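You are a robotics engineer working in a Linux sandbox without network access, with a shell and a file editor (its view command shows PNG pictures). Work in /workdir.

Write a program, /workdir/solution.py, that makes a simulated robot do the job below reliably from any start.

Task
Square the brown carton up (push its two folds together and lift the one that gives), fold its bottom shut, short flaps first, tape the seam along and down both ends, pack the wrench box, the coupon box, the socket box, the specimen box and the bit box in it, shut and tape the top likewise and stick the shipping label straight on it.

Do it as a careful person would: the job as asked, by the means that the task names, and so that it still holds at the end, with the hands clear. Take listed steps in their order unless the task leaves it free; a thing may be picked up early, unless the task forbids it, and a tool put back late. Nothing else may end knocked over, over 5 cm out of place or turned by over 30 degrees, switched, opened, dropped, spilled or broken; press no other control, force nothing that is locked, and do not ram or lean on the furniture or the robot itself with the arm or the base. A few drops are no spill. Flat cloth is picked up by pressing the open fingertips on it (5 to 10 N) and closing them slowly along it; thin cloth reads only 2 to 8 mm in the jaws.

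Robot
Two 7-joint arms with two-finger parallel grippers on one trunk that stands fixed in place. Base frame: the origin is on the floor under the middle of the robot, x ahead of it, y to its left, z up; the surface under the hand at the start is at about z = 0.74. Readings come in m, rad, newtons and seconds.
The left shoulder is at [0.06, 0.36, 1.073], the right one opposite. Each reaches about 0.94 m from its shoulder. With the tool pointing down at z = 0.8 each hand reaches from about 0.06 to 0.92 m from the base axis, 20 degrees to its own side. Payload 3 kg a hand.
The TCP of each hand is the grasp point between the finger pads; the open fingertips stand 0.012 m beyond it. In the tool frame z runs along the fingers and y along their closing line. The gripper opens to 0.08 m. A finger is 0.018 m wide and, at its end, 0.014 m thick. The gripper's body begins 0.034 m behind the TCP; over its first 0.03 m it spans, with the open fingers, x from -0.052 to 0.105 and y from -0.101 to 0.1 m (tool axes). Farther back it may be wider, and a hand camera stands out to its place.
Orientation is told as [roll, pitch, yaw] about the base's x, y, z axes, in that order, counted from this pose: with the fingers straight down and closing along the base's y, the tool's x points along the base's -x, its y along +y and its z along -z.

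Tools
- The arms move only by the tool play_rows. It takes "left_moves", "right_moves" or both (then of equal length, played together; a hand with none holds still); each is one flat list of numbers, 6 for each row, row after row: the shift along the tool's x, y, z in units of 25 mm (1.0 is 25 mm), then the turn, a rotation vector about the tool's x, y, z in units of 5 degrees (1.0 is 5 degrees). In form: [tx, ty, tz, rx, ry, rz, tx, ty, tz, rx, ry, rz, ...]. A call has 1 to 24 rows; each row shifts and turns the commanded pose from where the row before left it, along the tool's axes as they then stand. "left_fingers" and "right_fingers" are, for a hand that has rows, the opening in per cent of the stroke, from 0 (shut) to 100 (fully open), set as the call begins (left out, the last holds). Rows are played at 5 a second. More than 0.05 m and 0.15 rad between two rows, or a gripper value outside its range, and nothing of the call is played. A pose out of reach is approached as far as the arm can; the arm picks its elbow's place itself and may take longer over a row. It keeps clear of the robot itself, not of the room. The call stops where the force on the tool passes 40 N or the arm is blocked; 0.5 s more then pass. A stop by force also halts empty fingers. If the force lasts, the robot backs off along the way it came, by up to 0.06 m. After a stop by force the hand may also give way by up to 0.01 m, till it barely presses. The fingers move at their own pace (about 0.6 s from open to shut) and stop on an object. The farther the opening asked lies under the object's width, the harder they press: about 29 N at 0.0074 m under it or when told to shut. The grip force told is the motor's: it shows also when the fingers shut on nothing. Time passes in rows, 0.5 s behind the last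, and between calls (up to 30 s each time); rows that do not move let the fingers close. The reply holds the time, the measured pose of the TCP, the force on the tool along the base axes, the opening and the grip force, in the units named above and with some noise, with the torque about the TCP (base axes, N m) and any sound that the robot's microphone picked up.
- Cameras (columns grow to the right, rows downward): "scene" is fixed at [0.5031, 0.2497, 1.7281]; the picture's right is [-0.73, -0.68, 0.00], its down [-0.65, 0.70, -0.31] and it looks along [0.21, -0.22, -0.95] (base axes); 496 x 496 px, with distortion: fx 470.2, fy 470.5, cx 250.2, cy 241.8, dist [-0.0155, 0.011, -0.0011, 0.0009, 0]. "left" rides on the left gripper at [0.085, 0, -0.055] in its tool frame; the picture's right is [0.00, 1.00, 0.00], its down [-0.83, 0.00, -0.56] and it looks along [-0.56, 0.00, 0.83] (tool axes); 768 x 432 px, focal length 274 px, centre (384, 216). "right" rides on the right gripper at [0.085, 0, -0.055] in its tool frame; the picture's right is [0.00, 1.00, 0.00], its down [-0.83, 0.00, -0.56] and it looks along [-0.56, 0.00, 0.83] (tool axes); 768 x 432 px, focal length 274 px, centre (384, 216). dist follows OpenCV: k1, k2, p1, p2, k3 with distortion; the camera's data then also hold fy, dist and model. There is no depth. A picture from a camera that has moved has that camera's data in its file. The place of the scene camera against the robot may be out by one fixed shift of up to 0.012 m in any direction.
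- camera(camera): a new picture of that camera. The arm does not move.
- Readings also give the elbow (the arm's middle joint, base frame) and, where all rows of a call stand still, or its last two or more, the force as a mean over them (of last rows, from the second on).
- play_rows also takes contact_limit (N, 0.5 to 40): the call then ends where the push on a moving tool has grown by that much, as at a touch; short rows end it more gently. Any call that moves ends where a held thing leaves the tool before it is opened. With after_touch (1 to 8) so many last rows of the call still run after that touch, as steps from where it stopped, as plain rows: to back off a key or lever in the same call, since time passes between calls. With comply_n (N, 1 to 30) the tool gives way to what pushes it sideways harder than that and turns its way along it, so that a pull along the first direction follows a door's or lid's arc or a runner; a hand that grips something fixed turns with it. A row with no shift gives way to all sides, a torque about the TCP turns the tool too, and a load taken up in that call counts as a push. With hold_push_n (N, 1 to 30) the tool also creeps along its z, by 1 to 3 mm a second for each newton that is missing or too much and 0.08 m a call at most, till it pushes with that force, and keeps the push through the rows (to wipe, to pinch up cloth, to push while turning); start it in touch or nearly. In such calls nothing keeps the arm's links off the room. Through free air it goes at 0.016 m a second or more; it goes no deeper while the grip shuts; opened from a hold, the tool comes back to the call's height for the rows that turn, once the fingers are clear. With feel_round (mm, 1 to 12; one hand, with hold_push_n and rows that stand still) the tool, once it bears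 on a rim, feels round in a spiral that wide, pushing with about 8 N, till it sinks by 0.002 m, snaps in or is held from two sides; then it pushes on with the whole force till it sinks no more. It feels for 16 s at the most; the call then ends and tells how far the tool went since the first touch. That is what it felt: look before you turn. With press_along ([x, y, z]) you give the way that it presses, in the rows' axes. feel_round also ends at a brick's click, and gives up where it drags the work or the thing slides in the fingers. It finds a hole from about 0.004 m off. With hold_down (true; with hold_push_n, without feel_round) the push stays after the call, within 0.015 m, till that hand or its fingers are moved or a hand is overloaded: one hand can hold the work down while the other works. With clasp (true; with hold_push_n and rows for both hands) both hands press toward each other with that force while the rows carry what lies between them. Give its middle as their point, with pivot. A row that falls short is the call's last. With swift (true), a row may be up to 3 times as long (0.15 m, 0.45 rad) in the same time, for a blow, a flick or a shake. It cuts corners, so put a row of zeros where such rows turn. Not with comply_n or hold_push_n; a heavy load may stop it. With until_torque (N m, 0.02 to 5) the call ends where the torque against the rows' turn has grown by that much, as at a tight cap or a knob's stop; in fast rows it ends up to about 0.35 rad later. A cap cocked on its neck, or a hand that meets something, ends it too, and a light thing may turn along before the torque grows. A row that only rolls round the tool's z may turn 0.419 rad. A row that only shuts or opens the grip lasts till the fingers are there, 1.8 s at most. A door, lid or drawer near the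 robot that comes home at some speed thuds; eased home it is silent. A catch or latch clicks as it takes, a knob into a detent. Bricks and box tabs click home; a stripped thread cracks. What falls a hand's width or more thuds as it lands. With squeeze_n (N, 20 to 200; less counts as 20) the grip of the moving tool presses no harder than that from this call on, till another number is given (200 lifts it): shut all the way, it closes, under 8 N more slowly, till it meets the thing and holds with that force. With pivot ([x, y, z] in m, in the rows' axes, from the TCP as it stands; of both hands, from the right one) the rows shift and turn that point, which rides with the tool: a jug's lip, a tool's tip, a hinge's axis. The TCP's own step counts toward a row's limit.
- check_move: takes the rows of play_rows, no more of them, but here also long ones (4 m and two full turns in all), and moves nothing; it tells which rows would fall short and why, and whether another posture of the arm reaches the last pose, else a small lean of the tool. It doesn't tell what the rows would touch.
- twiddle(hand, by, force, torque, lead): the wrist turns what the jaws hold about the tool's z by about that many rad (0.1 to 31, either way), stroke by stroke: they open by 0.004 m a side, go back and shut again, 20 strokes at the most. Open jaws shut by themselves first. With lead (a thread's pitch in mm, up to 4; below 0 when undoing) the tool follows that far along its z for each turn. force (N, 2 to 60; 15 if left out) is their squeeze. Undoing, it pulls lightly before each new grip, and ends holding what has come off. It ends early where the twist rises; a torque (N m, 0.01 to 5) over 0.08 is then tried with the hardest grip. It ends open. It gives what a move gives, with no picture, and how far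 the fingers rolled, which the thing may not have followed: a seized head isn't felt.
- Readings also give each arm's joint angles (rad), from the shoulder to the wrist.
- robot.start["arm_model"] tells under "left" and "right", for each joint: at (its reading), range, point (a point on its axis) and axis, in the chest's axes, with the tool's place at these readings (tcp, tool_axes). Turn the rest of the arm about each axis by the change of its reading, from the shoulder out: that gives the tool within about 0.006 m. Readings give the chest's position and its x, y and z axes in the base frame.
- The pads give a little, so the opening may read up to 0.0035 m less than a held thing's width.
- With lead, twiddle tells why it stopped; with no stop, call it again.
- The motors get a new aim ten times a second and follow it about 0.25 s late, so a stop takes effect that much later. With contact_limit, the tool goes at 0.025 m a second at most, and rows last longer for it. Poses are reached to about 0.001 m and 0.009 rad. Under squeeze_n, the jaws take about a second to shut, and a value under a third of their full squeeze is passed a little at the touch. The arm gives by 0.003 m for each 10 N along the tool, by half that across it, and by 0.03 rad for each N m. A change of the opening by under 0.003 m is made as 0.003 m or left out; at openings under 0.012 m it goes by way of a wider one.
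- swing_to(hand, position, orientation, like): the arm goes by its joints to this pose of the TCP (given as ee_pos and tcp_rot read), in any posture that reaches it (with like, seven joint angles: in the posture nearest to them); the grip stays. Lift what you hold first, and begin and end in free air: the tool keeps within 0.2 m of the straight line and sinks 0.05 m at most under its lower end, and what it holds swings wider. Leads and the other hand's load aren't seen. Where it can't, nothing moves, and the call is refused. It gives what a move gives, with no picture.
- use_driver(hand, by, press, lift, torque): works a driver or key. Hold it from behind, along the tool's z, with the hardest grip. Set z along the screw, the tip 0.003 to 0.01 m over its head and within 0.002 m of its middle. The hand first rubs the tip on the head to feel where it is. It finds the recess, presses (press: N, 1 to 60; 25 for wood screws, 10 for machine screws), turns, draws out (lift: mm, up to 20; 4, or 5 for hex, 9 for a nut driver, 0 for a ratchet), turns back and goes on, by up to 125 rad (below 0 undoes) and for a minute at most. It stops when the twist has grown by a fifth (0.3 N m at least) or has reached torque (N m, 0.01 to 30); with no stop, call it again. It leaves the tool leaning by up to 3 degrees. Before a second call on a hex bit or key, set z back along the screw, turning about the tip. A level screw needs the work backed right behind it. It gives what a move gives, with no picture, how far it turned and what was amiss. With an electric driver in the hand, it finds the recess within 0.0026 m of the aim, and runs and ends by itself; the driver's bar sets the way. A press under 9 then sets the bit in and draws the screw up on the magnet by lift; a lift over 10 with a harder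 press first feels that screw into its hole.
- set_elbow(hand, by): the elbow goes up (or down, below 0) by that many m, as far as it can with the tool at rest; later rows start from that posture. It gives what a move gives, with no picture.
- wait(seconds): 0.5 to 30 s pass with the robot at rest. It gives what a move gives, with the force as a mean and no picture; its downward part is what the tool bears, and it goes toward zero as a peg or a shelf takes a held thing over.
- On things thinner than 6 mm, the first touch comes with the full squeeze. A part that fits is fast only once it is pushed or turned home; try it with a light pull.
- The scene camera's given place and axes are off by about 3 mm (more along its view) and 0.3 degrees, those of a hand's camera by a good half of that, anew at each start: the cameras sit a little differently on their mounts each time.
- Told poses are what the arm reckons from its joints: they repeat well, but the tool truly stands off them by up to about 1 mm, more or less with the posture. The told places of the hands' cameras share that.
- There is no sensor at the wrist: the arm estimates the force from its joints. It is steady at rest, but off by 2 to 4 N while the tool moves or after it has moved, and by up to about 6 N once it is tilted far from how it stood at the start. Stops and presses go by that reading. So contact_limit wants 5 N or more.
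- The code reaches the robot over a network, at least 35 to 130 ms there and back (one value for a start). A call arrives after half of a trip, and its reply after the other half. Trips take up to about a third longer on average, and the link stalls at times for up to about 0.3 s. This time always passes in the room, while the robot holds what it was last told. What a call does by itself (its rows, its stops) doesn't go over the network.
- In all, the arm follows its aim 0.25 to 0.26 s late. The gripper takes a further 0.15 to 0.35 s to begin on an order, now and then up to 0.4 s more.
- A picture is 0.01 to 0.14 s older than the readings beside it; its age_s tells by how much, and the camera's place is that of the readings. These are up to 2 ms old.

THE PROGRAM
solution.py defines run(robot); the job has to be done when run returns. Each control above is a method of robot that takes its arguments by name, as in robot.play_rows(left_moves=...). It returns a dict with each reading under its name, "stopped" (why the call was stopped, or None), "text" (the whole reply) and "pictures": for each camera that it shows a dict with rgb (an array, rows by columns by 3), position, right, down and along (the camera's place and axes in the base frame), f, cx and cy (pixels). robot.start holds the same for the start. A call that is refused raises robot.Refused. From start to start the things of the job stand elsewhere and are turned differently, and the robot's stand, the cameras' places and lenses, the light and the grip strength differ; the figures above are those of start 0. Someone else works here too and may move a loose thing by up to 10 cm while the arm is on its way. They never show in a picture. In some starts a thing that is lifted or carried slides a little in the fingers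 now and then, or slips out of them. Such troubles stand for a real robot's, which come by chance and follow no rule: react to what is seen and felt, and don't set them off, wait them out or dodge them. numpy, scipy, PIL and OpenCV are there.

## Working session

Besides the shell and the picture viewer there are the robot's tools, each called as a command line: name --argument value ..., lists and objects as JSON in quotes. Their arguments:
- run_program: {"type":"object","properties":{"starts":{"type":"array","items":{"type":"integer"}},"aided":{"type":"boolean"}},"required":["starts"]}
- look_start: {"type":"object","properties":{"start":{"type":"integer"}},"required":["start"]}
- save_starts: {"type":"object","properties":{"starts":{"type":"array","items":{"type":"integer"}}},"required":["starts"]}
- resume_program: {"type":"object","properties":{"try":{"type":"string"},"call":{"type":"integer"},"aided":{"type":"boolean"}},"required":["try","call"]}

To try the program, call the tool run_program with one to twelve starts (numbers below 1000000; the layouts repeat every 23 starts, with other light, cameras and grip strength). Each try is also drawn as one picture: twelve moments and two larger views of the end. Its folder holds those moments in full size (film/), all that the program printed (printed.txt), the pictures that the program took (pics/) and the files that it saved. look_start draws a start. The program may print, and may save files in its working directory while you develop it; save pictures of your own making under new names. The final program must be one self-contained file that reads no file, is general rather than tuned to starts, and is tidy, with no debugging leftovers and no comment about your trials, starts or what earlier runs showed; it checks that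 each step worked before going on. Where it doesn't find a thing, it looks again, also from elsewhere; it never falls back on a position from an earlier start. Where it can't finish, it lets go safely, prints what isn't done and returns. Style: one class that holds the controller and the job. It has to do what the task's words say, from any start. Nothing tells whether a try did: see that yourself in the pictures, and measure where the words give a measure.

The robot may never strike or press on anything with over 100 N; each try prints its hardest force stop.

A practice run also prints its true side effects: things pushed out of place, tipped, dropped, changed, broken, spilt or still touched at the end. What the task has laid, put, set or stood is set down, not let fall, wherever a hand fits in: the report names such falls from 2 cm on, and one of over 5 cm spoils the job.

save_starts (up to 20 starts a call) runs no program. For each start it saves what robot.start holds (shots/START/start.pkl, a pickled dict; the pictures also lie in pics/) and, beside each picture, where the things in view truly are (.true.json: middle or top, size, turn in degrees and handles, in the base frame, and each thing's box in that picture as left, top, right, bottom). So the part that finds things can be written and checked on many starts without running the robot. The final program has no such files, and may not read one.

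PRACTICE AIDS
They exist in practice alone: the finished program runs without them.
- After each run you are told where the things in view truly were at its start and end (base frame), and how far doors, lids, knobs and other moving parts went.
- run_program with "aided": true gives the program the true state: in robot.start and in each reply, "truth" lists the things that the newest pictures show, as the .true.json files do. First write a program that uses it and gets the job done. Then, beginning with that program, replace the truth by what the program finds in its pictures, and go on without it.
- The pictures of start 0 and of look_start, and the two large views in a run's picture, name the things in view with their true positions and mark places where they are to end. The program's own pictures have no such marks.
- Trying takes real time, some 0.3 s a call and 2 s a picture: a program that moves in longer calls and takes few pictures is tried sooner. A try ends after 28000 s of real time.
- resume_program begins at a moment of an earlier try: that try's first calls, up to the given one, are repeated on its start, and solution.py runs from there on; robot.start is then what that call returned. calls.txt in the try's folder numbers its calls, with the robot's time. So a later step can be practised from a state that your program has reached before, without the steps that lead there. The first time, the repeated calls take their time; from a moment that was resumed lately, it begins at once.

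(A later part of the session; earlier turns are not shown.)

run_program --starts '[139,140,141,142,143,144,145,146,147,148,149,150]'

```text
start 139: the program ran to its end; ended at 801 s after 364 calls; force stops 0; side effects: none; picture: runs/112_start139/film.png
truly, at the start (base frame, m): brown carton middle [0.737, -0.024, 0.742], turned -96.0 degrees; wrench box middle [0.685, 0.309, 0.751], turned -6.0 degrees; brown carton inside top [0.695, -0.02, 0.818], turned -96.0 degrees; coupon box middle [0.706, 0.167, 0.752], turned -84.0 degrees; socket box middle [0.604, 0.187, 0.756], turned -60.0 degrees; specimen box middle [0.796, 0.221, 0.755], turned -93.0 degrees; bit box middle [0.884, 0.154, 0.754], turned -110.0 degrees; shipping label middle [0.898, -0.281, 0.815], turned -98.0 degrees; brown carton back bottom flap middle [0.636, -0.164, 0.751], turned to 0.0 degrees (shut 90.0, open 0.0); brown carton right bottom flap middle [0.637, -0.195, 0.744], turned to -0.0 degrees (shut 90.0, open 0.0); brown carton back wall middle [0.722, -0.173, 0.751], turned to 178.0 degrees (shut 90.0, open 0.0); brown carton front bottom flap middle [0.651, -0.015, 0.742], turned to 0.0 degrees (shut 90.0, open 0.0); brown carton left bottom flap middle [0.658, 0.014, 0.748], turned to 0.0 degrees (shut 90.0, open 0.0); brown carton left wall middle [0.74, 0.006, 0.748], turned to 2.0 degrees (shut 90.0, open 0.0); brown carton back top flap middle [0.808, -0.182, 0.751], turned to 0.0 degrees (shut 90.0, open 0.0); brown carton front top flap middle [0.823, -0.033, 0.742], turned to 0.0 degrees (shut 90.0, open 0.0)
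truly, at the end (base frame, m): brown carton middle [0.668, 0.011, 0.79], turned 0.0 degrees; shipping label middle [0.667, -0.028, 0.84], turned -90.0 degrees; brown carton front top flap middle [0.668, -0.027, 0.838], turned to 90.0 degrees (shut 90.0, open 0.0); brown carton back top flap middle [0.673, -0.105, 0.838], turned to 89.8 degrees (shut 90.0, open 0.0); brown carton back wall middle [0.673, -0.143, 0.79], turned to 91.8 degrees (shut 90.0, open 0.0); brown carton left top flap middle [0.602, -0.065, 0.834], turned to 89.7 degrees (shut 90.0, open 0.0); brown carton right top flap middle [0.739, -0.067, 0.834], turned to 89.7 degrees (shut 90.0, open 0.0); brown carton left wall middle [0.564, -0.066, 0.79], turned to 88.2 degrees (shut 90.0, open 0.0); brown carton right wall middle [0.778, -0.066, 0.79], turned to 88.2 degrees (shut 90.0, open 0.0); label feeder middle [0.93, -0.285, 0.777], turned -98.0 degrees; red tape gun middle [0.782, -0.486, 0.769], turned 3.0 degrees; leaflet middle [1.072, 0.064, 0.873], turned -99.0 degrees
truly, parts that move: brown carton back bottom flap turns from 90 (shut) to 0 (open) degrees: 0 at the start, -2.2 to 90.4 on the way, 90 at the end; brown carton right bottom flap turns from 90 (shut) to 0 (open) degrees: -0 at the start, -0 to 154 on the way, 89.7 at the end; brown carton back wall turns from 90 (shut) to 0 (open) degrees: 178 at the start, 45 to 178 on the way, 91.8 at the end; brown carton front bottom flap turns from 90 (shut) to 0 (open) degrees: 0 at the start, 0 to 90.3 on the way, 90 at the end; brown carton left bottom flap turns from 90 (shut) to 0 (open) degrees: 0 at the start, 0 to 150.1 on the way, 89.7 at the end; brown carton left wall turns from 90 (shut) to 0 (open) degrees: 2 at the start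, 2 to 91.3 on the way, 88.2 at the end; brown carton back top flap turns from 90 (shut) to 0 (open) degrees: 0 at the start, -140.7 to 90.1 on the way, 89.8 at the end; brown carton front top flap turns from 90 (shut) to 0 (open) degrees: 0 at the start, -144 to 90 on the way, 90 at the end
m [47 178] m [47 181] feel 2/1.9 feel 5/2.0 G39; 113 lay_gun_down:1046 stopped in row 7 (right hand): the held thing left the tool; the commanded pose is now the
@ 113 ['lay_gun_down:1046', 'go:512', 'move:472'] Trouble in lay_gun_down: the move was stopped: stopped in row 7 (right hand): the held thing left the tool; the commanded pose is now the measured one
122 fallen 0 [0.798 -0.522] 2 None
m [47 180] wre f32 dip0 o0 y174; cou f6 dip0 o0 y96; soc f39 dip0 o0 y121; @ 200 ['pack_box:1463', 'grip_box:1769', 'grip_box:1383'] Trouble in pack_box: the fingers missed the socket box
soc f87 dip0 o0 y126; spe f34 dip0 o0 y87; bit f12 dip10 o0 y160; m [47 178] m [47 182] feel 5/2.9 feel 2/1.9 G39; 340 take_label:1579 label NOT FOUND [25 57 3]
344 touch:535 stopped in row 13 (right hand): the force on the tool changed by as much as was asked; the
label [29 78] [-3 39] 0.4; label [28 68] [-3 37] -0.4; The job is done.

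start 140: the program ran to its end; ended at 783 s after 358 calls; force stops 0; side effects: none; picture: runs/112_start140/film.png
truly, at the start (base frame, m): brown carton middle [0.676, -0.018, 0.742], turned -89.0 degrees; wrench box middle [0.793, 0.32, 0.751], turned -2.0 degrees; brown carton inside top [0.634, -0.019, 0.818], turned -89.0 degrees; coupon box middle [0.707, 0.199, 0.752], turned -85.0 degrees; socket box middle [0.605, 0.168, 0.756], turned -106.0 degrees; specimen box middle [0.782, 0.198, 0.755], turned -104.0 degrees; bit box middle [0.899, 0.223, 0.754], turned -78.0 degrees; shipping label middle [0.863, -0.309, 0.815], turned -90.0 degrees; brown carton back bottom flap middle [0.594, -0.17, 0.751], turned to 0.0 degrees (shut 90.0, open 0.0); brown carton back wall middle [0.68, -0.168, 0.751], turned to 178.0 degrees (shut 90.0, open 0.0); brown carton front bottom flap middle [0.59, -0.02, 0.742], turned to 0.0 degrees (shut 90.0, open 0.0); brown carton left bottom flap middle [0.593, 0.01, 0.748], turned to 0.0 degrees (shut 90.0, open 0.0); brown carton left wall middle [0.676, 0.012, 0.748], turned to 2.0 degrees (shut 90.0, open 0.0); brown carton back top flap middle [0.766, -0.166, 0.751], turned to 0.0 degrees (shut 90.0, open 0.0); brown carton front top flap middle [0.763, -0.016, 0.742], turned to 0.0 degrees (shut 90.0, open 0.0); brown carton left top flap middle [0.758, 0.014, 0.748], turned to 0.0 degrees (shut 90.0, open 0.0)
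truly, at the end (base frame, m): brown carton middle [0.663, 0.02, 0.79], turned 3.0 degrees; shipping label middle [0.662, -0.018, 0.84], turned -86.0 degrees; brown carton back top flap middle [0.676, -0.095, 0.838], turned to 89.8 degrees (shut 90.0, open 0.0); brown carton front top flap middle [0.666, -0.018, 0.838], turned to 90.0 degrees (shut 90.0, open 0.0); brown carton back wall middle [0.678, -0.133, 0.79], turned to 92.3 degrees (shut 90.0, open 0.0); brown carton left top flap middle [0.602, -0.06, 0.834], turned to 89.7 degrees (shut 90.0, open 0.0); brown carton right top flap middle [0.739, -0.054, 0.834], turned to 89.7 degrees (shut 90.0, open 0.0); brown carton left wall middle [0.564, -0.063, 0.79], turned to 87.7 degrees (shut 90.0, open 0.0); brown carton right wall middle [0.777, -0.051, 0.79], turned to 87.7 degrees (shut 90.0, open 0.0); label feeder middle [0.896, -0.308, 0.777], turned -90.0 degrees; red tape gun middle [0.772, -0.506, 0.769], turned 4.0 degrees; leaflet middle [1.078, 0.019, 0.873], turned -83.0 degrees
truly, parts that move: brown carton back bottom flap turns from 90 (shut) to 0 (open) degrees: 0 at the start, -2.2 to 90.4 on the way, 90 at the end; brown carton back wall turns from 90 (shut) to 0 (open) degrees: 178 at the start, 45 to 178 on the way, 92.3 at the end; brown carton front bottom flap turns from 90 (shut) to 0 (open) degrees: 0 at the start, 0 to 90.4 on the way, 90 at the end; brown carton left bottom flap turns from 90 (shut) to 0 (open) degrees: 0 at the start, 0 to 152.5 on the way, 89.7 at the end; brown carton left wall turns from 90 (shut) to 0 (open) degrees: 2 at the start, 2 to 94.4 on the way, 87.7 at the end; brown carton back top flap turns from 90 (shut) to 0 (open) degrees: 0 at the start, -144.2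 to 90 on the way, 89.8 at the end; brown carton front top flap turns from 90 (shut) to 0 (open) degrees: 0 at the start, -141 to 90 on the way, 90 at the end; brown carton left top flap turns from 90 (shut) to 0 (open) degrees: 0 at the start, 0 to 114.5 on the way, 89.7 at the end
m [37 159] m [37 160] feel 2/3.8 feel 2/1.8 G44; wre f26 dip0 o0 y178; spe f11 dip0 o0 y76; cou f11 dip0 o0 y94; @ 181 ['pack_box:1463', 'grip_box:1769', 'grip_box:1383'] Trouble in pack_box: the fingers missed the coupon box
cou f14 dip8 o0 y95; soc f26 dip0 o0 y74; spe f74 dip0 o0 y76; bit f77 dip10 o0 y12; m [35 159] m [35 160] feel 2/2.6 feel 2/2.0 G44; 334 take_label:1579 label NOT FOUND [16 70 2]
338 touch:535 stopped in row 14 (right hand): the force on the tool changed by as much as was asked; the
label [38 69] [-5 37] 0.0; label [36 57] [-5 40] 0.4; The job is done.

start 141: the program ran to its end; ended at 754 s after 347 calls; force stops 0; side effects: none; picture: runs/112_start141/film.png
truly, at the start (base frame, m): brown carton middle [0.662, 0.001, 0.742], turned -89.0 degrees; wrench box middle [0.759, 0.273, 0.751], turned 1.0 degrees; brown carton inside top [0.62, 0.0, 0.818], turned -89.0 degrees; coupon box middle [0.714, 0.175, 0.752], turned -77.0 degrees; socket box middle [0.638, 0.181, 0.756], turned -87.0 degrees; specimen box middle [0.794, 0.185, 0.755], turned -90.0 degrees; bit box middle [0.89, 0.154, 0.754], turned -86.0 degrees; shipping label middle [0.882, -0.305, 0.815], turned -117.0 degrees; brown carton back bottom flap middle [0.579, -0.151, 0.751], turned to 0.0 degrees (shut 90.0, open 0.0); brown carton back wall middle [0.665, -0.149, 0.751], turned to 178.0 degrees (shut 90.0, open 0.0); brown carton back top flap middle [0.752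, -0.147, 0.751], turned to 0.0 degrees (shut 90.0, open 0.0); brown carton front bottom flap middle [0.575, -0.001, 0.742], turned to 0.0 degrees (shut 90.0, open 0.0); brown carton left bottom flap middle [0.578, 0.029, 0.748], turned to 0.0 degrees (shut 90.0, open 0.0); brown carton left wall middle [0.661, 0.031, 0.748], turned to 2.0 degrees (shut 90.0, open 0.0); brown carton front top flap middle [0.748, 0.003, 0.742], turned to 0.0 degrees (shut 90.0, open 0.0); brown carton left top flap middle [0.743, 0.033, 0.748], turned to 0.0 degrees (shut 90.0, open 0.0)
truly, at the end (base frame, m): brown carton middle [0.662, 0.009, 0.79], turned 5.0 degrees; shipping label middle [0.67, -0.029, 0.84], turned -85.0 degrees; brown carton back top flap middle [0.676, -0.106, 0.838], turned to 89.5 degrees (shut 90.0, open 0.0); brown carton front top flap middle [0.665, -0.029, 0.838], turned to 90.0 degrees (shut 90.0, open 0.0); brown carton back wall middle [0.679, -0.144, 0.79], turned to 92.0 degrees (shut 90.0, open 0.0); brown carton left top flap middle [0.602, -0.072, 0.834], turned to 89.7 degrees (shut 90.0, open 0.0); brown carton right top flap middle [0.739, -0.063, 0.834], turned to 89.7 degrees (shut 90.0, open 0.0); brown carton left wall middle [0.564, -0.076, 0.79], turned to 88.0 degrees (shut 90.0, open 0.0); brown carton right wall middle [0.777, -0.059, 0.79], turned to 88.0 degrees (shut 90.0, open 0.0); label feeder middle [0.911, -0.32, 0.777], turned -117.0 degrees; red tape gun middle [0.789, -0.49, 0.769], turned 17.0 degrees
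truly, parts that move: brown carton back bottom flap turns from 90 (shut) to 0 (open) degrees: 0 at the start, -2.2 to 90.4 on the way, 90 at the end; brown carton back wall turns from 90 (shut) to 0 (open) degrees: 178 at the start, 45 to 178 on the way, 92 at the end; brown carton back top flap turns from 90 (shut) to 0 (open) degrees: 0 at the start, -143.8 to 89.7 on the way, 89.5 at the end; brown carton front bottom flap turns from 90 (shut) to 0 (open) degrees: 0 at the start, 0 to 90.4 on the way, 90 at the end; brown carton left bottom flap turns from 90 (shut) to 0 (open) degrees: 0 at the start, 0 to 152.2 on the way, 89.7 at the end; brown carton left wall turns from 90 (shut) to 0 (open) degrees: 2 at the start, 2 to 91.2 on the way, 88 at the end; brown carton front top flap turns from 90 (shut) to 0 (open) degrees: 0 at the start, -140.9 to 90 on the way, 90 at the end; brown carton left top flap turns from 90 (shut) to 0 (open) degrees: 0 at the start, 0 to 107.1 on the way, 89.7 at the end
m [44 176] m [44 178] feel 2/3.9 feel 2/2.1 G22; wre f8 dip7 o0 y1; soc f6 dip0 o0 y93; cou f7 dip8 o0 y103; soc finf dip0 o0 y93; spe f19 dip0 o0 y90; bit f35 dip10 o0 y-176; m [42 172] m [42 176] feel 2/4.6 feel 11/2.0 G22; 323 take_label:1579 label NOT FOUND [26 45 2]
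327 touch:535 stopped in row 8 (right hand): the force on the tool changed by as much as was asked; the 
label [37 90] [1 36] -0.0; label [37 59] [4 39] 0.4; The job is done.

start 142: the program ran to its end; ended at 1110 s after 467 calls; force stops 0; side effects: none; picture: runs/112_start142/film.png
truly, at the start (base frame, m): brown carton middle [0.717, -0.027, 0.742], turned -96.0 degrees; wrench box middle [0.71, 0.318, 0.751], turned 29.0 degrees; brown carton inside top [0.675, -0.023, 0.818], turned -96.0 degrees; coupon box middle [0.7, 0.163, 0.752], turned -99.0 degrees; socket box middle [0.597, 0.169, 0.756], turned -92.0 degrees; specimen box middle [0.789, 0.174, 0.755], turned -96.0 degrees; bit box middle [0.867, 0.165, 0.754], turned -54.0 degrees; shipping label middle [0.958, -0.336, 0.815], turned -86.0 degrees; brown carton back bottom flap middle [0.615, -0.167, 0.751], turned to 0.0 degrees (shut 90.0, open 0.0); brown carton back wall middle [0.701, -0.176, 0.751], turned to 178.0 degrees (shut 90.0, open 0.0); brown carton left bottom flap middle [0.638, 0.011, 0.748], turned to 0.0 degrees (shut 90.0, open 0.0); brown carton front bottom flap middle [0.631, -0.018, 0.742], turned to 0.0 degrees (shut 90.0, open 0.0); brown carton back top flap middle [0.787, -0.185, 0.751], turned to 0.0 degrees (shut 90.0, open 0.0); brown carton left wall middle [0.72, 0.003, 0.748], turned to 2.0 degrees (shut 90.0, open 0.0); brown carton left top flap middle [0.802, -0.006, 0.748], turned to 0.0 degrees (shut 90.0, open 0.0); brown carton front top flap middle [0.803, -0.036, 0.742], turned to 0.0 degrees (shut 90.0, open 0.0)
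truly, at the end (base frame, m): brown carton middle [0.663, 0.019, 0.79], turned 2.0 degrees; shipping label middle [0.664, -0.019, 0.84], turned -88.0 degrees; brown carton back top flap middle [0.672, -0.097, 0.838], turned to 89.6 degrees (shut 90.0, open 0.0); brown carton front top flap middle [0.664, -0.019, 0.838], turned to 89.9 degrees (shut 90.0, open 0.0); brown carton back wall middle [0.673, -0.135, 0.79], turned to 91.9 degrees (shut 90.0, open 0.0); brown carton left top flap middle [0.599, -0.06, 0.834], turned to 89.7 degrees (shut 90.0, open 0.0); brown carton right top flap middle [0.737, -0.056, 0.834], turned to 89.7 degrees (shut 90.0, open 0.0); brown carton left wall middle [0.561, -0.062, 0.79], turned to 88.1 degrees (shut 90.0, open 0.0); brown carton right wall middle [0.775, -0.054, 0.79], turned to 88.1 degrees (shut 90.0, open 0.0); leaflet middle [1.03, 0.022, 0.873], turned -86.0 degrees; label feeder middle [0.991, -0.334, 0.777], turned -86.0 degrees; red tape gun middle [0.796, -0.529, 0.769], turned -6.0 degrees
truly, parts that move: brown carton back bottom flap turns from 90 (shut) to 0 (open) degrees: 0 at the start, -2.2 to 90.4 on the way, 90 at the end; brown carton back wall turns from 90 (shut) to 0 (open) degrees: 178 at the start, 45 to 178 on the way, 91.9 at the end; brown carton left bottom flap turns from 90 (shut) to 0 (open) degrees: 0 at the start, 0 to 151.8 on the way, 89.7 at the end; brown carton front bottom flap turns from 90 (shut) to 0 (open) degrees: 0 at the start, 0 to 90.4 on the way, 90 at the end; brown carton back top flap turns from 90 (shut) to 0 (open) degrees: 0 at the start, -142.5 to 89.8 on the way, 89.6 at the end; brown carton left wall turns from 90 (shut) to 0 (open) degrees: 2 at the start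, 2 to 91.2 on the way, 88.1 at the end; brown carton left top flap turns from 90 (shut) to 0 (open) degrees: 0 at the start, 0 to 113.2 on the way, 89.7 at the end; brown carton front top flap turns from 90 (shut) to 0 (open) degrees: 0 at the start, -141.8 to 89.9 on the way, 89.9 at the end
m [41 168] 86 take_gun:1017 stopped in row 7 (right hand): the held thing left the tool; the commanded pose is now the
@ 86 ['start_strip:1250', 'fetch_gun:1025', 'take_gun:1017'] Trouble in start_strip: the move was stopped: stopped in row 7 (right hand): the held thing left the tool; the commanded pose is now the measured one
G28; 95 fallen 0 [0.814 -0.530] -9 None
m [44 170] 102 take_gun:1017 stopped in row 10 (right hand): the held thing left the tool; the commanded pose is now th
@ 102 ['recover_gun:1172', 'take_gun:1017', 'go:512'] Trouble in recover_gun: the move was stopped: stopped in row 10 (right hand): the held thing left the tool; the commanded pose is now the measured one
111 fallen 0 [0.698 -0.508] -9 None
m [43 174] m [43 171] 137 take_gun:1017 stopped in row 6 (right hand): the held thing left the tool; the commanded pose is now the
@ 137 ['start_strip:1250', 'fetch_gun:1025', 'take_gun:1017'] Trouble in start_strip: the move was stopped: stopped in row 6 (right hand): the held thing left the tool; the commanded pose is now the measured one
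G30; 146 fallen 0 [0.835 -0.518] -9 None
m [42 171] 153 take_gun:1017 stopped in row 9 (right hand): the held thing left the tool; the commanded pose is now the
@ 153 ['recover_gun:1172', 'take_gun:1017', 'go:512'] Trouble in recover_gun: the move was stopped: stopped in row 9 (right hand): the held thing left the tool; the commanded pose is now the measured one
162 fallen 0 [0.758 -0.485] 7 None
166 touch:535 stopped in row 15 (right hand): the force on the tool changed by as much as was asked; the
180 fallen 0 [0.652 -0.461] 7 None
m [42 174] m [42 172] m [42 174] feel 5/2.9 feel 2/2.4 G40; wre f33 dip0 o0 y29; 275 grip_box:1380 stopped in row 4 (left hand): the force on the tool changed by as much as was asked; the c
@ 275 ['pack_box:1463', 'grip_box:1769', 'grip_box:1380'] Trouble in pack_box: the move was stopped: stopped in row 4 (left hand): the force on the tool changed by as much as was asked; the commanded pose now lies on the row's line, as far along as the tool got
wre f4 dip23 o-15 y-151; cou f10 dip0 o0 y80; soc f31 dip0 o0 y88; spe f7 dip0 o-15 y84; bit f23 dip10 o0 y126; m [41 174] m [41 176] feel 2/2.0 feel 8/2.0 G40; 443 take_label:1579 label NOT FOUND [10 21 52]
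447 touch:535 stopped in row 12 (right hand): the force on the tool changed by as much as was asked; the
label [32 89] [1 39] -0.4; label [34 56] [-1 39] 0.4; The job is done.

start 143: the program ran to its end; ended at 916 s after 304 calls; force stops 0; side effects: none; picture: runs/112_start143/film.png
truly, at the start (base frame, m): brown carton middle [0.705, -0.013, 0.742], turned -102.0 degrees; wrench box middle [0.825, 0.312, 0.751], turned -19.0 degrees; brown carton inside top [0.664, -0.004, 0.818], turned -102.0 degrees; coupon box middle [0.706, 0.184, 0.752], turned -81.0 degrees; socket box middle [0.621, 0.253, 0.756], turned -85.0 degrees; specimen box middle [0.772, 0.208, 0.755], turned -93.0 degrees; bit box middle [0.861, 0.204, 0.754], turned -105.0 degrees; shipping label middle [0.908, -0.29, 0.815], turned -90.0 degrees; brown carton back bottom flap middle [0.59, -0.142, 0.751], turned to 0.0 degrees (shut 90.0, open 0.0); brown carton right bottom flap middle [0.588, -0.173, 0.744], turned to -0.0 degrees (shut 90.0, open 0.0); brown carton back wall middle [0.675, -0.16, 0.751], turned to 178.0 degrees (shut 90.0, open 0.0); brown carton front bottom flap middle [0.621, 0.005, 0.742], turned to 0.0 degrees (shut 90.0, open 0.0); brown carton left bottom flap middle [0.63, 0.033, 0.748], turned to 0.0 degrees (shut 90.0, open 0.0); brown carton back top flap middle [0.76, -0.177, 0.751], turned to 0.0 degrees (shut 90.0, open 0.0); brown carton left wall middle [0.711, 0.017, 0.748], turned to 2.0 degrees (shut 90.0, open 0.0); brown carton front top flap middle [0.79, -0.03, 0.742], turned to 0.0 degrees (shut 90.0, open 0.0)
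truly, at the end (base frame, m): brown carton middle [0.682, 0.009, 0.864], turned 178.0 degrees; wrench box middle [0.825, 0.312, 0.751], turned -19.0 degrees; brown carton inside top [0.68, -0.067, 0.906], turned 178.0 degrees; coupon box middle [0.706, 0.184, 0.752], turned -81.0 degrees; socket box middle [0.621, 0.253, 0.756], turned -85.0 degrees; specimen box middle [0.772, 0.208, 0.755], turned -93.0 degrees; bit box middle [0.861, 0.204, 0.754], turned -105.0 degrees; shipping label middle [0.908, -0.29, 0.815], turned -90.0 degrees; brown carton right bottom flap middle [0.609, -0.067, 0.907], turned to 91.3 degrees (shut 90.0, open 0.0); brown carton back bottom flap middle [0.673, -0.114, 0.935], turned to 52.5 degrees (shut 90.0, open 0.0); brown carton front bottom flap middle [0.682, -0.021, 0.935], turned to 52.7 degrees (shut 90.0, open 0.0); brown carton right wall middle [0.571, -0.064, 0.864], turned to 87.6 degrees (shut 90.0, open 0.0); brown carton left bottom flap middle [0.746, -0.068, 0.908], turned to 90.0 degrees (shut 90.0, open 0.0); brown carton back wall middle [0.672, -0.144, 0.864], turned to 92.4 degrees (shut 90.0, open 0.0); red tape gun middle [0.613, -0.47, 0.769], turned 0.0 degrees; brown carton right top flap middle [0.571, -0.064, 0.782], turned to 0.0 degrees (shut 90.0, open 0.0)
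truly, parts that move: brown carton back bottom flap turns from 90 (shut) to 0 (open) degrees: 0 at the start, -2.2 to 89.3 on the way, 52.5 at the end; brown carton right bottom flap turns from 90 (shut) to 0 (open) degrees: -0 at the start, -0 to 152.4 on the way, 91.3 at the end; brown carton back wall turns from 90 (shut) to 0 (open) degrees: 178 at the start, 45 to 178 on the way, 92.4 at the end; brown carton front bottom flap turns from 90 (shut) to 0 (open) degrees: 0 at the start, 0 to 89.5 on the way, 52.7 at the end; brown carton left bottom flap turns from 90 (shut) to 0 (open) degrees: 0 at the start, 0 to 150.1 on the way, 90 at the end; brown carton back top flap turns from 90 (shut) to 0 (open) degrees: 0 at the start, 0 to 1.2 on the way, 0.9 at the end; brown carton left wall turns from 90 (shut) to 0 (open) degrees: 2 at the start, 2 to 95.3 on the way, 87.6 at the end; brown carton front top flap turns from 90 (shut) to 0 (open) degrees: 0 at the start, 0 to 1.2 on the way, 0.5 at the end
ged by as much as was asked; the commanded pose now lies on the row's line, as far along as the tool got
202 fallen 1 [0.678 -0.465] 45 None
206 grip_handle:1006 stopped in row 2 (right hand): the force on the tool changed by as much as was asked; the 
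@ 206 ['recover_gun:1180', 'turn_gun:1128', 'grip_handle:1006'] Trouble in recover_gun: the move was stopped: stopped in row 2 (right hand): the force on the tool changed by as much as was asked; the commanded pose now lies on the row's line, as far along as the tool got
219 fallen 1 [0.680 -0.465] 45 None
223 grip_handle:1006 stopped in row 1 (right hand): the force on the tool changed by as much as was asked; the 
@ 223 ['recover_gun:1180', 'turn_gun:1128', 'grip_handle:1006'] Trouble in recover_gun: the move was stopped: stopped in row 1 (right hand): the force on the tool changed by as much as was asked; the commanded pose now lies on the row's line, as far along as the tool got
236 fallen 1 [0.679 -0.469] 44 None
240 grip_handle:1006 stopped in row 2 (right hand): the force on the tool changed by as much as was asked; the 
@ 240 ['recover_gun:1180', 'turn_gun:1128', 'grip_handle:1006'] Trouble in recover_gun: the move was stopped: stopped in row 2 (right hand): the force on the tool changed by as much as was asked; the commanded pose now lies on the row's line, as far along as the tool got
253 fallen 1 [0.678 -0.466] 45 None
257 grip_handle:1006 stopped in row 2 (right hand): the force on the tool changed by as much as was asked; the 
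@ 257 ['recover_gun:1180', 'turn_gun:1128', 'grip_handle:1006'] Trouble in recover_gun: the move was stopped: stopped in row 2 (right hand): the force on the tool changed by as much as was asked; the commanded pose now lies on the row's line, as far along as the tool got
270 fallen 1 [0.677 -0.468] 45 None
274 grip_handle:1006 stopped in row 2 (right hand): the force on the tool changed by as much as was asked; the 
@ 274 ['recover_gun:1180', 'turn_gun:1128', 'grip_handle:1006'] Trouble in recover_gun: the move was stopped: stopped in row 2 (right hand): the force on the tool changed by as much as was asked; the commanded pose now lies on the row's line, as far along as the tool got
287 fallen 0 [0.619 -0.470] 38 None
@ 301 ['tape_seam:1295', 'put_gun_back:1767', 'put_gun_back:1193'] Trouble in tape_seam: could not put the tape gun back
Not done: tape the bottom, turn the carton upright, pack the boxes, shut the top, tape the top, stick the label on, put the tape gun back

start 144: the program ran to its end; ended at 739 s after 331 calls; force stops 0; side effects: none; picture: runs/112_start144/film.png
truly, at the start (base frame, m): brown carton middle [0.72, -0.015, 0.742], turned -112.0 degrees; wrench box middle [0.793, 0.303, 0.751], turned 28.0 degrees; brown carton inside top [0.681, 0.001, 0.818], turned -112.0 degrees; coupon box middle [0.709, 0.163, 0.752], turned -81.0 degrees; socket box middle [0.633, 0.235, 0.756], turned -97.0 degrees; specimen box middle [0.781, 0.18, 0.755], turned -72.0 degrees; bit box middle [0.885, 0.118, 0.754], turned -72.0 degrees; shipping label middle [0.939, -0.333, 0.815], turned -94.0 degrees; brown carton back bottom flap middle [0.583, -0.122, 0.751], turned to 0.0 degrees (shut 90.0, open 0.0); brown carton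 right bottom flap middle [0.575, -0.151, 0.744], turned to -0.0 degrees (shut 90.0, open 0.0); brown carton back wall middle [0.663, -0.154, 0.751], turned to 178.0 degrees (shut 90.0, open 0.0); brown carton back top flap middle [0.743, -0.186, 0.751], turned to 0.0 degrees (shut 90.0, open 0.0); brown carton front bottom flap middle [0.64, 0.017, 0.742], turned to 0.0 degrees (shut 90.0, open 0.0); brown carton left bottom flap middle [0.654, 0.044, 0.748], turned to 0.0 degrees (shut 90.0, open 0.0); brown carton left wall middle [0.731, 0.013, 0.748], turned to 2.0 degrees (shut 90.0, open 0.0); brown carton front top flap middle [0.8, -0.048, 0.742], turned to 0.0 degrees (shut 90.0, open 0.0)
truly, at the end (base frame, m): brown carton middle [0.668, 0.006, 0.79], turned 3.0 degrees; shipping label middle [0.673, -0.034, 0.84], turned -87.0 degrees; brown carton front top flap middle [0.67, -0.032, 0.838], turned to 90.0 degrees (shut 90.0, open 0.0); brown carton back top flap middle [0.678, -0.109, 0.838], turned to 89.9 degrees (shut 90.0, open 0.0); brown carton back wall middle [0.68, -0.147, 0.79], turned to 91.7 degrees (shut 90.0, open 0.0); brown carton right top flap middle [0.743, -0.068, 0.834], turned to 89.7 degrees (shut 90.0, open 0.0); brown carton left top flap middle [0.605, -0.073, 0.834], turned to 89.7 degrees (shut 90.0, open 0.0); brown carton right wall middle [0.781, -0.065, 0.79], turned to 88.3 degrees (shut 90.0, open 0.0); brown carton left wall middle [0.567, -0.076, 0.79], turned to 88.3 degrees (shut 90.0, open 0.0); red tape gun middle [0.766, -0.508, 0.769], turned 16.0 degrees; label feeder middle [0.972, -0.335, 0.777], turned -94.0 degrees; leaflet middle [1.051, 0.007, 0.873], turned -87.0 degrees
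truly, parts that move: brown carton back bottom flap turns from 90 (shut) to 0 (open) degrees: 0 at the start, -2.2 to 90.4 on the way, 90 at the end; brown carton right bottom flap turns from 90 (shut) to 0 (open) degrees: -0 at the start, -0 to 150.8 on the way, 89.7 at the end; brown carton back wall turns from 90 (shut) to 0 (open) degrees: 178 at the start, 45 to 178 on the way, 91.7 at the end; brown carton back top flap turns from 90 (shut) to 0 (open) degrees: 0 at the start, -142.3 to 90.1 on the way, 89.9 at the end; brown carton front bottom flap turns from 90 (shut) to 0 (open) degrees: 0 at the start, 0 to 90.4 on the way, 90 at the end; brown carton left bottom flap turns from 90 (shut) to 0 (open) degrees: 0 at the start, 0 to 154.5 on the way, 89.7 at the end; brown carton left wall turns from 90 (shut) to 0 (open) degrees: 2 at the start, 2 to 91.4 on the way, 88.3 at the end; brown carton front top flap turns from 90 (shut) to 0 (open) degrees: 0 at the start, -141.2 to 90.1 on the way, 90 at the end
m [35 159] m [34 159] feel 2/5.1 feel 2/1.8 G31; wre f33 dip0 o0 y27; cou f6 dip8 o0 y99; soc f42 dip0 o0 y83; spe f40 dip0 o0 y107; bit f-1 dip19 o-15 y18; m [35 159] m [33 160] feel 2/4.6 feel 2/1.8 G32; 307 take_label:1579 label NOT FOUND [12 65 6]
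311 touch:535 stopped in row 12 (right hand): the force on the tool changed by as much as was asked; the
label [35 77] [-0 37] 0.0; label [33 68] [-0 38] -0.4; The job is done.

start 145: the program ran to its end; ended at 1439 s after 651 calls; force stops 0; side effects: none; picture: runs/112_start145/film.png
truly, at the start (base frame, m): brown carton middle [0.69, -0.053, 0.742], turned -65.0 degrees; wrench box middle [0.796, 0.321, 0.751], turned -22.0 degrees; brown carton inside top [0.652, -0.071, 0.818], turned -65.0 degrees; coupon box middle [0.721, 0.204, 0.752], turned -77.0 degrees; socket box middle [0.613, 0.258, 0.756], turned -108.0 degrees; specimen box middle [0.795, 0.171, 0.755], turned -85.0 degrees; bit box middle [0.901, 0.129, 0.754], turned -84.0 degrees; shipping label middle [0.872, -0.319, 0.815], turned -102.0 degrees; brown carton left bottom flap middle [0.603, -0.061, 0.748], turned to 0.0 degrees (shut 90.0, open 0.0); brown carton front bottom flap middle [0.612, -0.09, 0.742], turned to 0.0 degrees (shut 90.0, open 0.0); brown carton back bottom flap middle [0.677, -0.226, 0.751], turned to 0.0 degrees (shut 90.0, open 0.0); brown carton left wall middle [0.677, -0.026, 0.748], turned to 2.0 degrees (shut 90.0, open 0.0); brown carton back wall middle [0.755, -0.189, 0.751], turned to 178.0 degrees (shut 90.0, open 0.0); brown carton left top flap middle [0.752, 0.009, 0.748], turned to 0.0 degrees (shut 90.0, open 0.0); brown carton front top flap middle [0.768, -0.016, 0.742], turned to 0.0 degrees (shut 90.0, open 0.0)
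truly, at the end (base frame, m): brown carton middle [0.674, 0.015, 0.79], turned 2.0 degrees; shipping label middle [0.665, -0.025, 0.84], turned -88.0 degrees; brown carton back top flap middle [0.685, -0.1, 0.838], turned to 89.7 degrees (shut 90.0, open 0.0); brown carton front top flap middle [0.675, -0.023, 0.838], turned to 89.9 degrees (shut 90.0, open 0.0); brown carton back wall middle [0.686, -0.138, 0.79], turned to 92.5 degrees (shut 90.0, open 0.0); brown carton left top flap middle [0.611, -0.063, 0.834], turned to 89.7 degrees (shut 90.0, open 0.0); brown carton right top flap middle [0.749, -0.06, 0.834], turned to 89.7 degrees (shut 90.0, open 0.0); brown carton left wall middle [0.573, -0.066, 0.79], turned to 87.5 degrees (shut 90.0, open 0.0); brown carton right wall middle [0.787, -0.057, 0.79], turned to 87.5 degrees (shut 90.0, open 0.0); label feeder middle [0.904, -0.326, 0.777], turned -102.0 degrees; red tape gun middle [0.854, -0.519, 0.769], turned 9.0 degrees; leaflet middle [1.076, 0.034, 0.873], turned -96.0 degrees
truly, parts that move: brown carton left bottom flap turns from 90 (shut) to 0 (open) degrees: 0 at the start, 0 to 153.8 on the way, 89.7 at the end; brown carton front bottom flap turns from 90 (shut) to 0 (open) degrees: 0 at the start, 0 to 90.4 on the way, 90 at the end; brown carton back bottom flap turns from 90 (shut) to 0 (open) degrees: 0 at the start, -2.2 to 90.4 on the way, 90 at the end; brown carton left wall turns from 90 (shut) to 0 (open) degrees: 2 at the start, 2 to 91.3 on the way, 87.5 at the end; brown carton back wall turns from 90 (shut) to 0 (open) degrees: 178 at the start, 45 to 178 on the way, 92.5 at the end; brown carton left top flap turns from 90 (shut) to 0 (open) degrees: 0 at the start, 0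 to 112.2 on the way, 89.7 at the end; brown carton front top flap turns from 90 (shut) to 0 (open) degrees: 0 at the start, -141.5 to 90.3 on the way, 89.9 at the end; brown carton back top flap turns from 90 (shut) to 0 (open) degrees: 0 at the start, -142.9 to 90.3 on the way, 89.7 at the end
m [39 160] m [39 162] feel 2/4.3 feel 5/2.0 G34; wre f28 dip0 o0 y158; cou f8 dip15 o0 y103; soc f74 dip0 o0 y72; spe f28 dip0 o0 y95; bit f6 dip19 o-15 y6; m [36 157] m [36 160] feel 2/3.2 feel 2/2.2 G34; m [37 158] m [37 161] feel 2/4.5 feel 2/2.0 G34; m [36 159] m [36 162] feel 2/4.6 feel 2/2.1 G34; m [36 159] m [36 161] feel 2/6.7 feel 5/1.9 G34; m [36 159] m [36 162] feel 2/6.1 feel 5/2.2 G34; m [35 160] m [35 162] feel 2/6.7 feel 5/1.9 G34; m [37 159] m [37 162] feel 2/6.7 feel 5/1.8 G34; 627 take_label:1579 label NOT FOUND [28 60 2]
631 touch:535 stopped in row 13 (right hand): the force on the tool changed by as much as was asked; the
label [37 84] [-5 37] 0.4; label [30 52] [-12 37] -0.0; The job is done.

start 146: the program ran to its end; ended at 733 s after 335 calls; force stops 0; side effects: none; picture: runs/112_start146/film.png
truly, at the start (base frame, m): brown carton middle [0.752, -0.014, 0.742], turned -92.0 degrees; wrench box middle [0.783, 0.326, 0.751], turned 4.0 degrees; brown carton inside top [0.71, -0.013, 0.818], turned -92.0 degrees; coupon box middle [0.72, 0.206, 0.752], turned -85.0 degrees; socket box middle [0.625, 0.268, 0.756], turned -79.0 degrees; specimen box middle [0.816, 0.222, 0.755], turned -81.0 degrees; bit box middle [0.883, 0.13, 0.754], turned -111.0 degrees; shipping label middle [0.843, -0.338, 0.815], turned -85.0 degrees; brown carton back bottom flap middle [0.66, -0.161, 0.751], turned to 0.0 degrees (shut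 90.0, open 0.0); brown carton front bottom flap middle [0.666, -0.011, 0.742], turned to 0.0 degrees (shut 90.0, open 0.0); brown carton back wall middle [0.746, -0.164, 0.751], turned to 178.0 degrees (shut 90.0, open 0.0); brown carton left bottom flap middle [0.671, 0.019, 0.748], turned to 0.0 degrees (shut 90.0, open 0.0); brown carton left wall middle [0.753, 0.016, 0.748], turned to 2.0 degrees (shut 90.0, open 0.0); brown carton back top flap middle [0.833, -0.167, 0.751], turned to 0.0 degrees (shut 90.0, open 0.0); brown carton front top flap middle [0.838, -0.018, 0.742], turned to 0.0 degrees (shut 90.0, open 0.0); brown carton left top flap middle [0.836, 0.013, 0.748], turned to 0.0 degrees (shut 90.0, open 0.0)
truly, at the end (base frame, m): brown carton middle [0.662, 0.009, 0.79], turned 3.0 degrees; shipping label middle [0.663, -0.033, 0.84], turned -86.0 degrees; brown carton front top flap middle [0.664, -0.029, 0.838], turned to 90.0 degrees (shut 90.0, open 0.0); brown carton back top flap middle [0.675, -0.105, 0.838], turned to 89.8 degrees (shut 90.0, open 0.0); brown carton back wall middle [0.678, -0.143, 0.79], turned to 92.6 degrees (shut 90.0, open 0.0); brown carton right top flap middle [0.738, -0.064, 0.834], turned to 89.7 degrees (shut 90.0, open 0.0); brown carton left top flap middle [0.601, -0.07, 0.834], turned to 89.7 degrees (shut 90.0, open 0.0); brown carton right wall middle [0.776, -0.061, 0.79], turned to 87.4 degrees (shut 90.0, open 0.0); brown carton left wall middle [0.563, -0.074, 0.79], turned to 87.4 degrees (shut 90.0, open 0.0); label feeder middle [0.876, -0.335, 0.777], turned -85.0 degrees; red tape gun middle [0.752, -0.515, 0.769], turned 2.0 degrees
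truly, parts that move: brown carton back bottom flap turns from 90 (shut) to 0 (open) degrees: 0 at the start, -2.2 to 90.4 on the way, 90 at the end; brown carton front bottom flap turns from 90 (shut) to 0 (open) degrees: 0 at the start, 0 to 90.4 on the way, 90 at the end; brown carton back wall turns from 90 (shut) to 0 (open) degrees: 178 at the start, 45 to 178 on the way, 92.6 at the end; brown carton left bottom flap turns from 90 (shut) to 0 (open) degrees: 0 at the start, 0 to 153.2 on the way, 89.7 at the end; brown carton left wall turns from 90 (shut) to 0 (open) degrees: 2 at the start, 2 to 91.3 on the way, 87.4 at the end; brown carton back top flap turns from 90 (shut) to 0 (open) degrees: 0 at the start, -142.8 to 90.1 on the way, 89.8 at the end; brown carton front top flap turns from 90 (shut) to 0 (open) degrees: 0 at the start, -142.6 to 90 on the way, 90 at the end; brown carton left top flap turns from 90 (shut) to 0 (open) degrees: 0 at the start, 0 to 111.8 on the way, 89.7 at the end
m [34 156] m [33 156] feel 2/4.4 feel 11/1.2 G34; wre f20 dip0 o0 y4; cou f23 dip0 o0 y94; soc f73 dip0 o0 y101; spe f51 dip0 o0 y99; bit f13 dip10 o0 y160; m [33 156] m [33 160] feel 2/4.0 feel 2/2.4 G34; 311 take_label:1579 label NOT FOUND [16 68 1]
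label [39 89] [-6 35] -0.0; label [34 56] [-6 35] -0.0; The job is done.

start 147: the program ran to its end; ended at 723 s after 332 calls; force stops 0; side effects: none; picture: runs/112_start147/film.png
truly, at the start (base frame, m): brown carton middle [0.72, -0.01, 0.742], turned -90.0 degrees; wrench box middle [0.755, 0.295, 0.751], turned 1.0 degrees; brown carton inside top [0.678, -0.01, 0.818], turned -90.0 degrees; coupon box middle [0.71, 0.195, 0.752], turned -92.0 degrees; socket box middle [0.625, 0.195, 0.756], turned -87.0 degrees; specimen box middle [0.79, 0.195, 0.755], turned -86.0 degrees; bit box middle [0.87, 0.195, 0.754], turned -93.0 degrees; shipping label middle [0.893, -0.345, 0.815], turned -90.0 degrees; brown carton left bottom flap middle [0.638, 0.02, 0.748], turned to 0.0 degrees (shut 90.0, open 0.0); brown carton back bottom flap middle [0.634, -0.16, 0.751], turned to 0.0 degrees (shut 90.0, open 0.0); brown carton front bottom flap middle [0.634, -0.01, 0.742], turned to 0.0 degrees (shut 90.0, open 0.0); brown carton left wall middle [0.72, 0.02, 0.748], turned to 2.0 degrees (shut 90.0, open 0.0); brown carton back wall middle [0.72, -0.16, 0.751], turned to 178.0 degrees (shut 90.0, open 0.0); brown carton left top flap middle [0.802, 0.02, 0.748], turned to 0.0 degrees (shut 90.0, open 0.0); brown carton front top flap middle [0.806, -0.01, 0.742], turned to 0.0 degrees (shut 90.0, open 0.0); brown carton back top flap middle [0.806, -0.16, 0.751], turned to 0.0 degrees (shut 90.0, open 0.0)
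truly, at the end (base frame, m): brown carton middle [0.674, 0.014, 0.79], turned 1.0 degrees; shipping label middle [0.676, -0.028, 0.84], turned -89.0 degrees; brown carton front top flap middle [0.675, -0.024, 0.838], turned to 90.0 degrees (shut 90.0, open 0.0); brown carton back top flap middle [0.682, -0.101, 0.838], turned to 89.9 degrees (shut 90.0, open 0.0); brown carton back wall middle [0.683, -0.139, 0.79], turned to 92.1 degrees (shut 90.0, open 0.0); brown carton right top flap middle [0.747, -0.062, 0.834], turned to 89.7 degrees (shut 90.0, open 0.0); brown carton left top flap middle [0.61, -0.063, 0.834], turned to 89.7 degrees (shut 90.0, open 0.0); brown carton right wall middle [0.785, -0.06, 0.79], turned to 87.9 degrees (shut 90.0, open 0.0); brown carton left wall middle [0.571, -0.065, 0.79], turned to 87.9 degrees (shut 90.0, open 0.0); red tape gun middle [0.748, -0.482, 0.769], turned 9.0 degrees; label feeder middle [0.926, -0.345, 0.777], turned -90.0 degrees
truly, parts that move: brown carton left bottom flap turns from 90 (shut) to 0 (open) degrees: 0 at the start, 0 to 152.8 on the way, 89.7 at the end; brown carton back bottom flap turns from 90 (shut) to 0 (open) degrees: 0 at the start, -2.2 to 90.4 on the way, 90 at the end; brown carton front bottom flap turns from 90 (shut) to 0 (open) degrees: 0 at the start, 0 to 90.4 on the way, 90 at the end; brown carton left wall turns from 90 (shut) to 0 (open) degrees: 2 at the start, 2 to 91.2 on the way, 87.9 at the end; brown carton back wall turns from 90 (shut) to 0 (open) degrees: 178 at the start, 45 to 178 on the way, 92.1 at the end; brown carton left top flap turns from 90 (shut) to 0 (open) degrees: 0 at the start, 0 to 113.3 on the way, 89.7 at the end; brown carton front top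 flap turns from 90 (shut) to 0 (open) degrees: 0 at the start, -145.6 to 90.1 on the way, 90 at the end; brown carton back top flap turns from 90 (shut) to 0 (open) degrees: 0 at the start, -139.9 to 90.2 on the way, 89.9 at the end
m [30 149] m [29 160] feel 2/3.0 feel 5/2.4 G41; wre f13 dip0 o0 y1; cou f7 dip0 o0 y88; soc f53 dip0 o0 y92; spe f10 dip0 o0 y94; bit f35 dip6 o0 y176; m [31 150] m [31 152] feel 2/2.1 feel 2/2.1 G41; 308 take_label:1579 label NOT FOUND [13 78 2]
312 touch:535 stopped in row 13 (right hand): the force on the tool changed by as much as was asked; the
label [40 76] [0 37] 0.4; label [35 57] [-2 34] 0.0; The job is done.

start 148: the program ran to its end; ended at 678 s after 299 calls; force stops 0; side effects: none; picture: runs/112_start148/film.png
truly, at the start (base frame, m): brown carton middle [0.72, -0.01, 0.742], turned -90.0 degrees; wrench box middle [0.755, 0.295, 0.751], turned 1.0 degrees; brown carton inside top [0.678, -0.01, 0.818], turned -90.0 degrees; coupon box middle [0.71, 0.195, 0.752], turned -92.0 degrees; socket box middle [0.625, 0.195, 0.756], turned -87.0 degrees; specimen box middle [0.79, 0.195, 0.755], turned -86.0 degrees; bit box middle [0.87, 0.195, 0.754], turned -93.0 degrees; shipping label middle [0.893, -0.345, 0.815], turned -90.0 degrees; brown carton back bottom flap middle [0.634, -0.16, 0.751], turned to 0.0 degrees (shut 90.0, open 0.0); brown carton back wall middle [0.72, -0.16, 0.751], turned to 178.0 degrees (shut 90.0, open 0.0); brown carton back top flap middle [0.806, -0.16, 0.751], turned to 0.0 degrees (shut 90.0, open 0.0); red tape gun middle [0.744, -0.476, 0.769], turned 10.0 degrees; brown carton left bottom flap middle [0.638, 0.02, 0.748], turned to 0.0 degrees (shut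 90.0, open 0.0); brown carton front bottom flap middle [0.634, -0.01, 0.742], turned to 0.0 degrees (shut 90.0, open 0.0); brown carton left wall middle [0.72, 0.02, 0.748], turned to 2.0 degrees (shut 90.0, open 0.0); label feeder middle [0.926, -0.345, 0.777], turned -90.0 degrees
truly, at the end (base frame, m): brown carton middle [0.707, 0.028, 0.79], turned 6.0 degrees; shipping label middle [0.893, -0.345, 0.815], turned -90.0 degrees; brown carton right top flap middle [0.785, -0.042, 0.834], turned to 89.9 degrees (shut 90.0, open 0.0); brown carton back top flap middle [0.721, -0.086, 0.838], turned to 90.2 degrees (shut 90.0, open 0.0); brown carton right wall middle [0.823, -0.038, 0.79], turned to 88.8 degrees (shut 90.0, open 0.0); brown carton back wall middle [0.725, -0.124, 0.79], turned to 91.2 degrees (shut 90.0, open 0.0); brown carton left top flap middle [0.648, -0.054, 0.834], turned to 89.9 degrees (shut 90.0, open 0.0); brown carton front top flap middle [0.711, -0.01, 0.838], turned to 90.3 degrees (shut 90.0, open 0.0); brown carton left wall middle [0.61, -0.058, 0.79], turned to 88.8 degrees (shut 90.0, open 0.0); label feeder middle [0.926, -0.345, 0.777], turned -90.0 degrees; leaflet middle [1.114, -0.04, 0.873], turned -90.0 degrees; red tape gun middle [0.749, -0.48, 0.769], turned 9.0 degrees
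truly, parts that move: brown carton back bottom flap turns from 90 (shut) to 0 (open) degrees: 0 at the start, -2.2 to 90.4 on the way, 90 at the end; brown carton back wall turns from 90 (shut) to 0 (open) degrees: 178 at the start, 45 to 178 on the way, 91.2 at the end; brown carton back top flap turns from 90 (shut) to 0 (open) degrees: 0 at the start, -144.4 to 90.3 on the way, 90.2 at the end; brown carton left bottom flap turns from 90 (shut) to 0 (open) degrees: 0 at the start, 0 to 152.6 on the way, 89.7 at the end; brown carton front bottom flap turns from 90 (shut) to 0 (open) degrees: 0 at the start, 0 to 90.4 on the way, 90 at the end; brown carton left wall turns from 90 (shut) to 0 (open) degrees: 2 at the start, 2 to 91.3 on the way, 88.8 at the end; brown carton left top flap turns from 90 (shut) to 0 (open) degrees: 0 at the start, 0 to 112.4 on the way, 89.9 at the end; brown carton front top flap turns from 90 (shut) to 0 (open) degrees: 0 at the start, -140.6 to 90.3 on the way, 90.3 at the end
m [41 164] m [41 168] feel 2/4.6 feel 8/2.1 G44; wre f13 dip0 o0 y1; cou f8 dip0 o0 y88; soc f56 dip0 o0 y93; spe f10 dip0 o0 y94; bit f36 dip6 o0 y177; m [42 165] m [42 169] feel 5/2.0 feel 11/-0.5 G44; 294 is_taped:1214 right hand out of reach, approached as far as the arm can: row 7 (row 7: the arm is stretc
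@ 294 ['tape_seam:1302', 'is_taped:1214', 'move:472'] Trouble in tape_seam: the right hand fell short of its pose
299 withdraw:551 right hand out of reach, approached as far as the arm can: row 3 (row 3: the arm is stretc
@ 299 ['withdraw:551', 'go:512', 'move:472'] Trouble in withdraw: the right hand fell short of its pose
Not done: tape the top, stick the label on

start 149: the program ran to its end; ended at 825 s after 368 calls; force stops 0; side effects: none; picture: runs/112_start149/film.png
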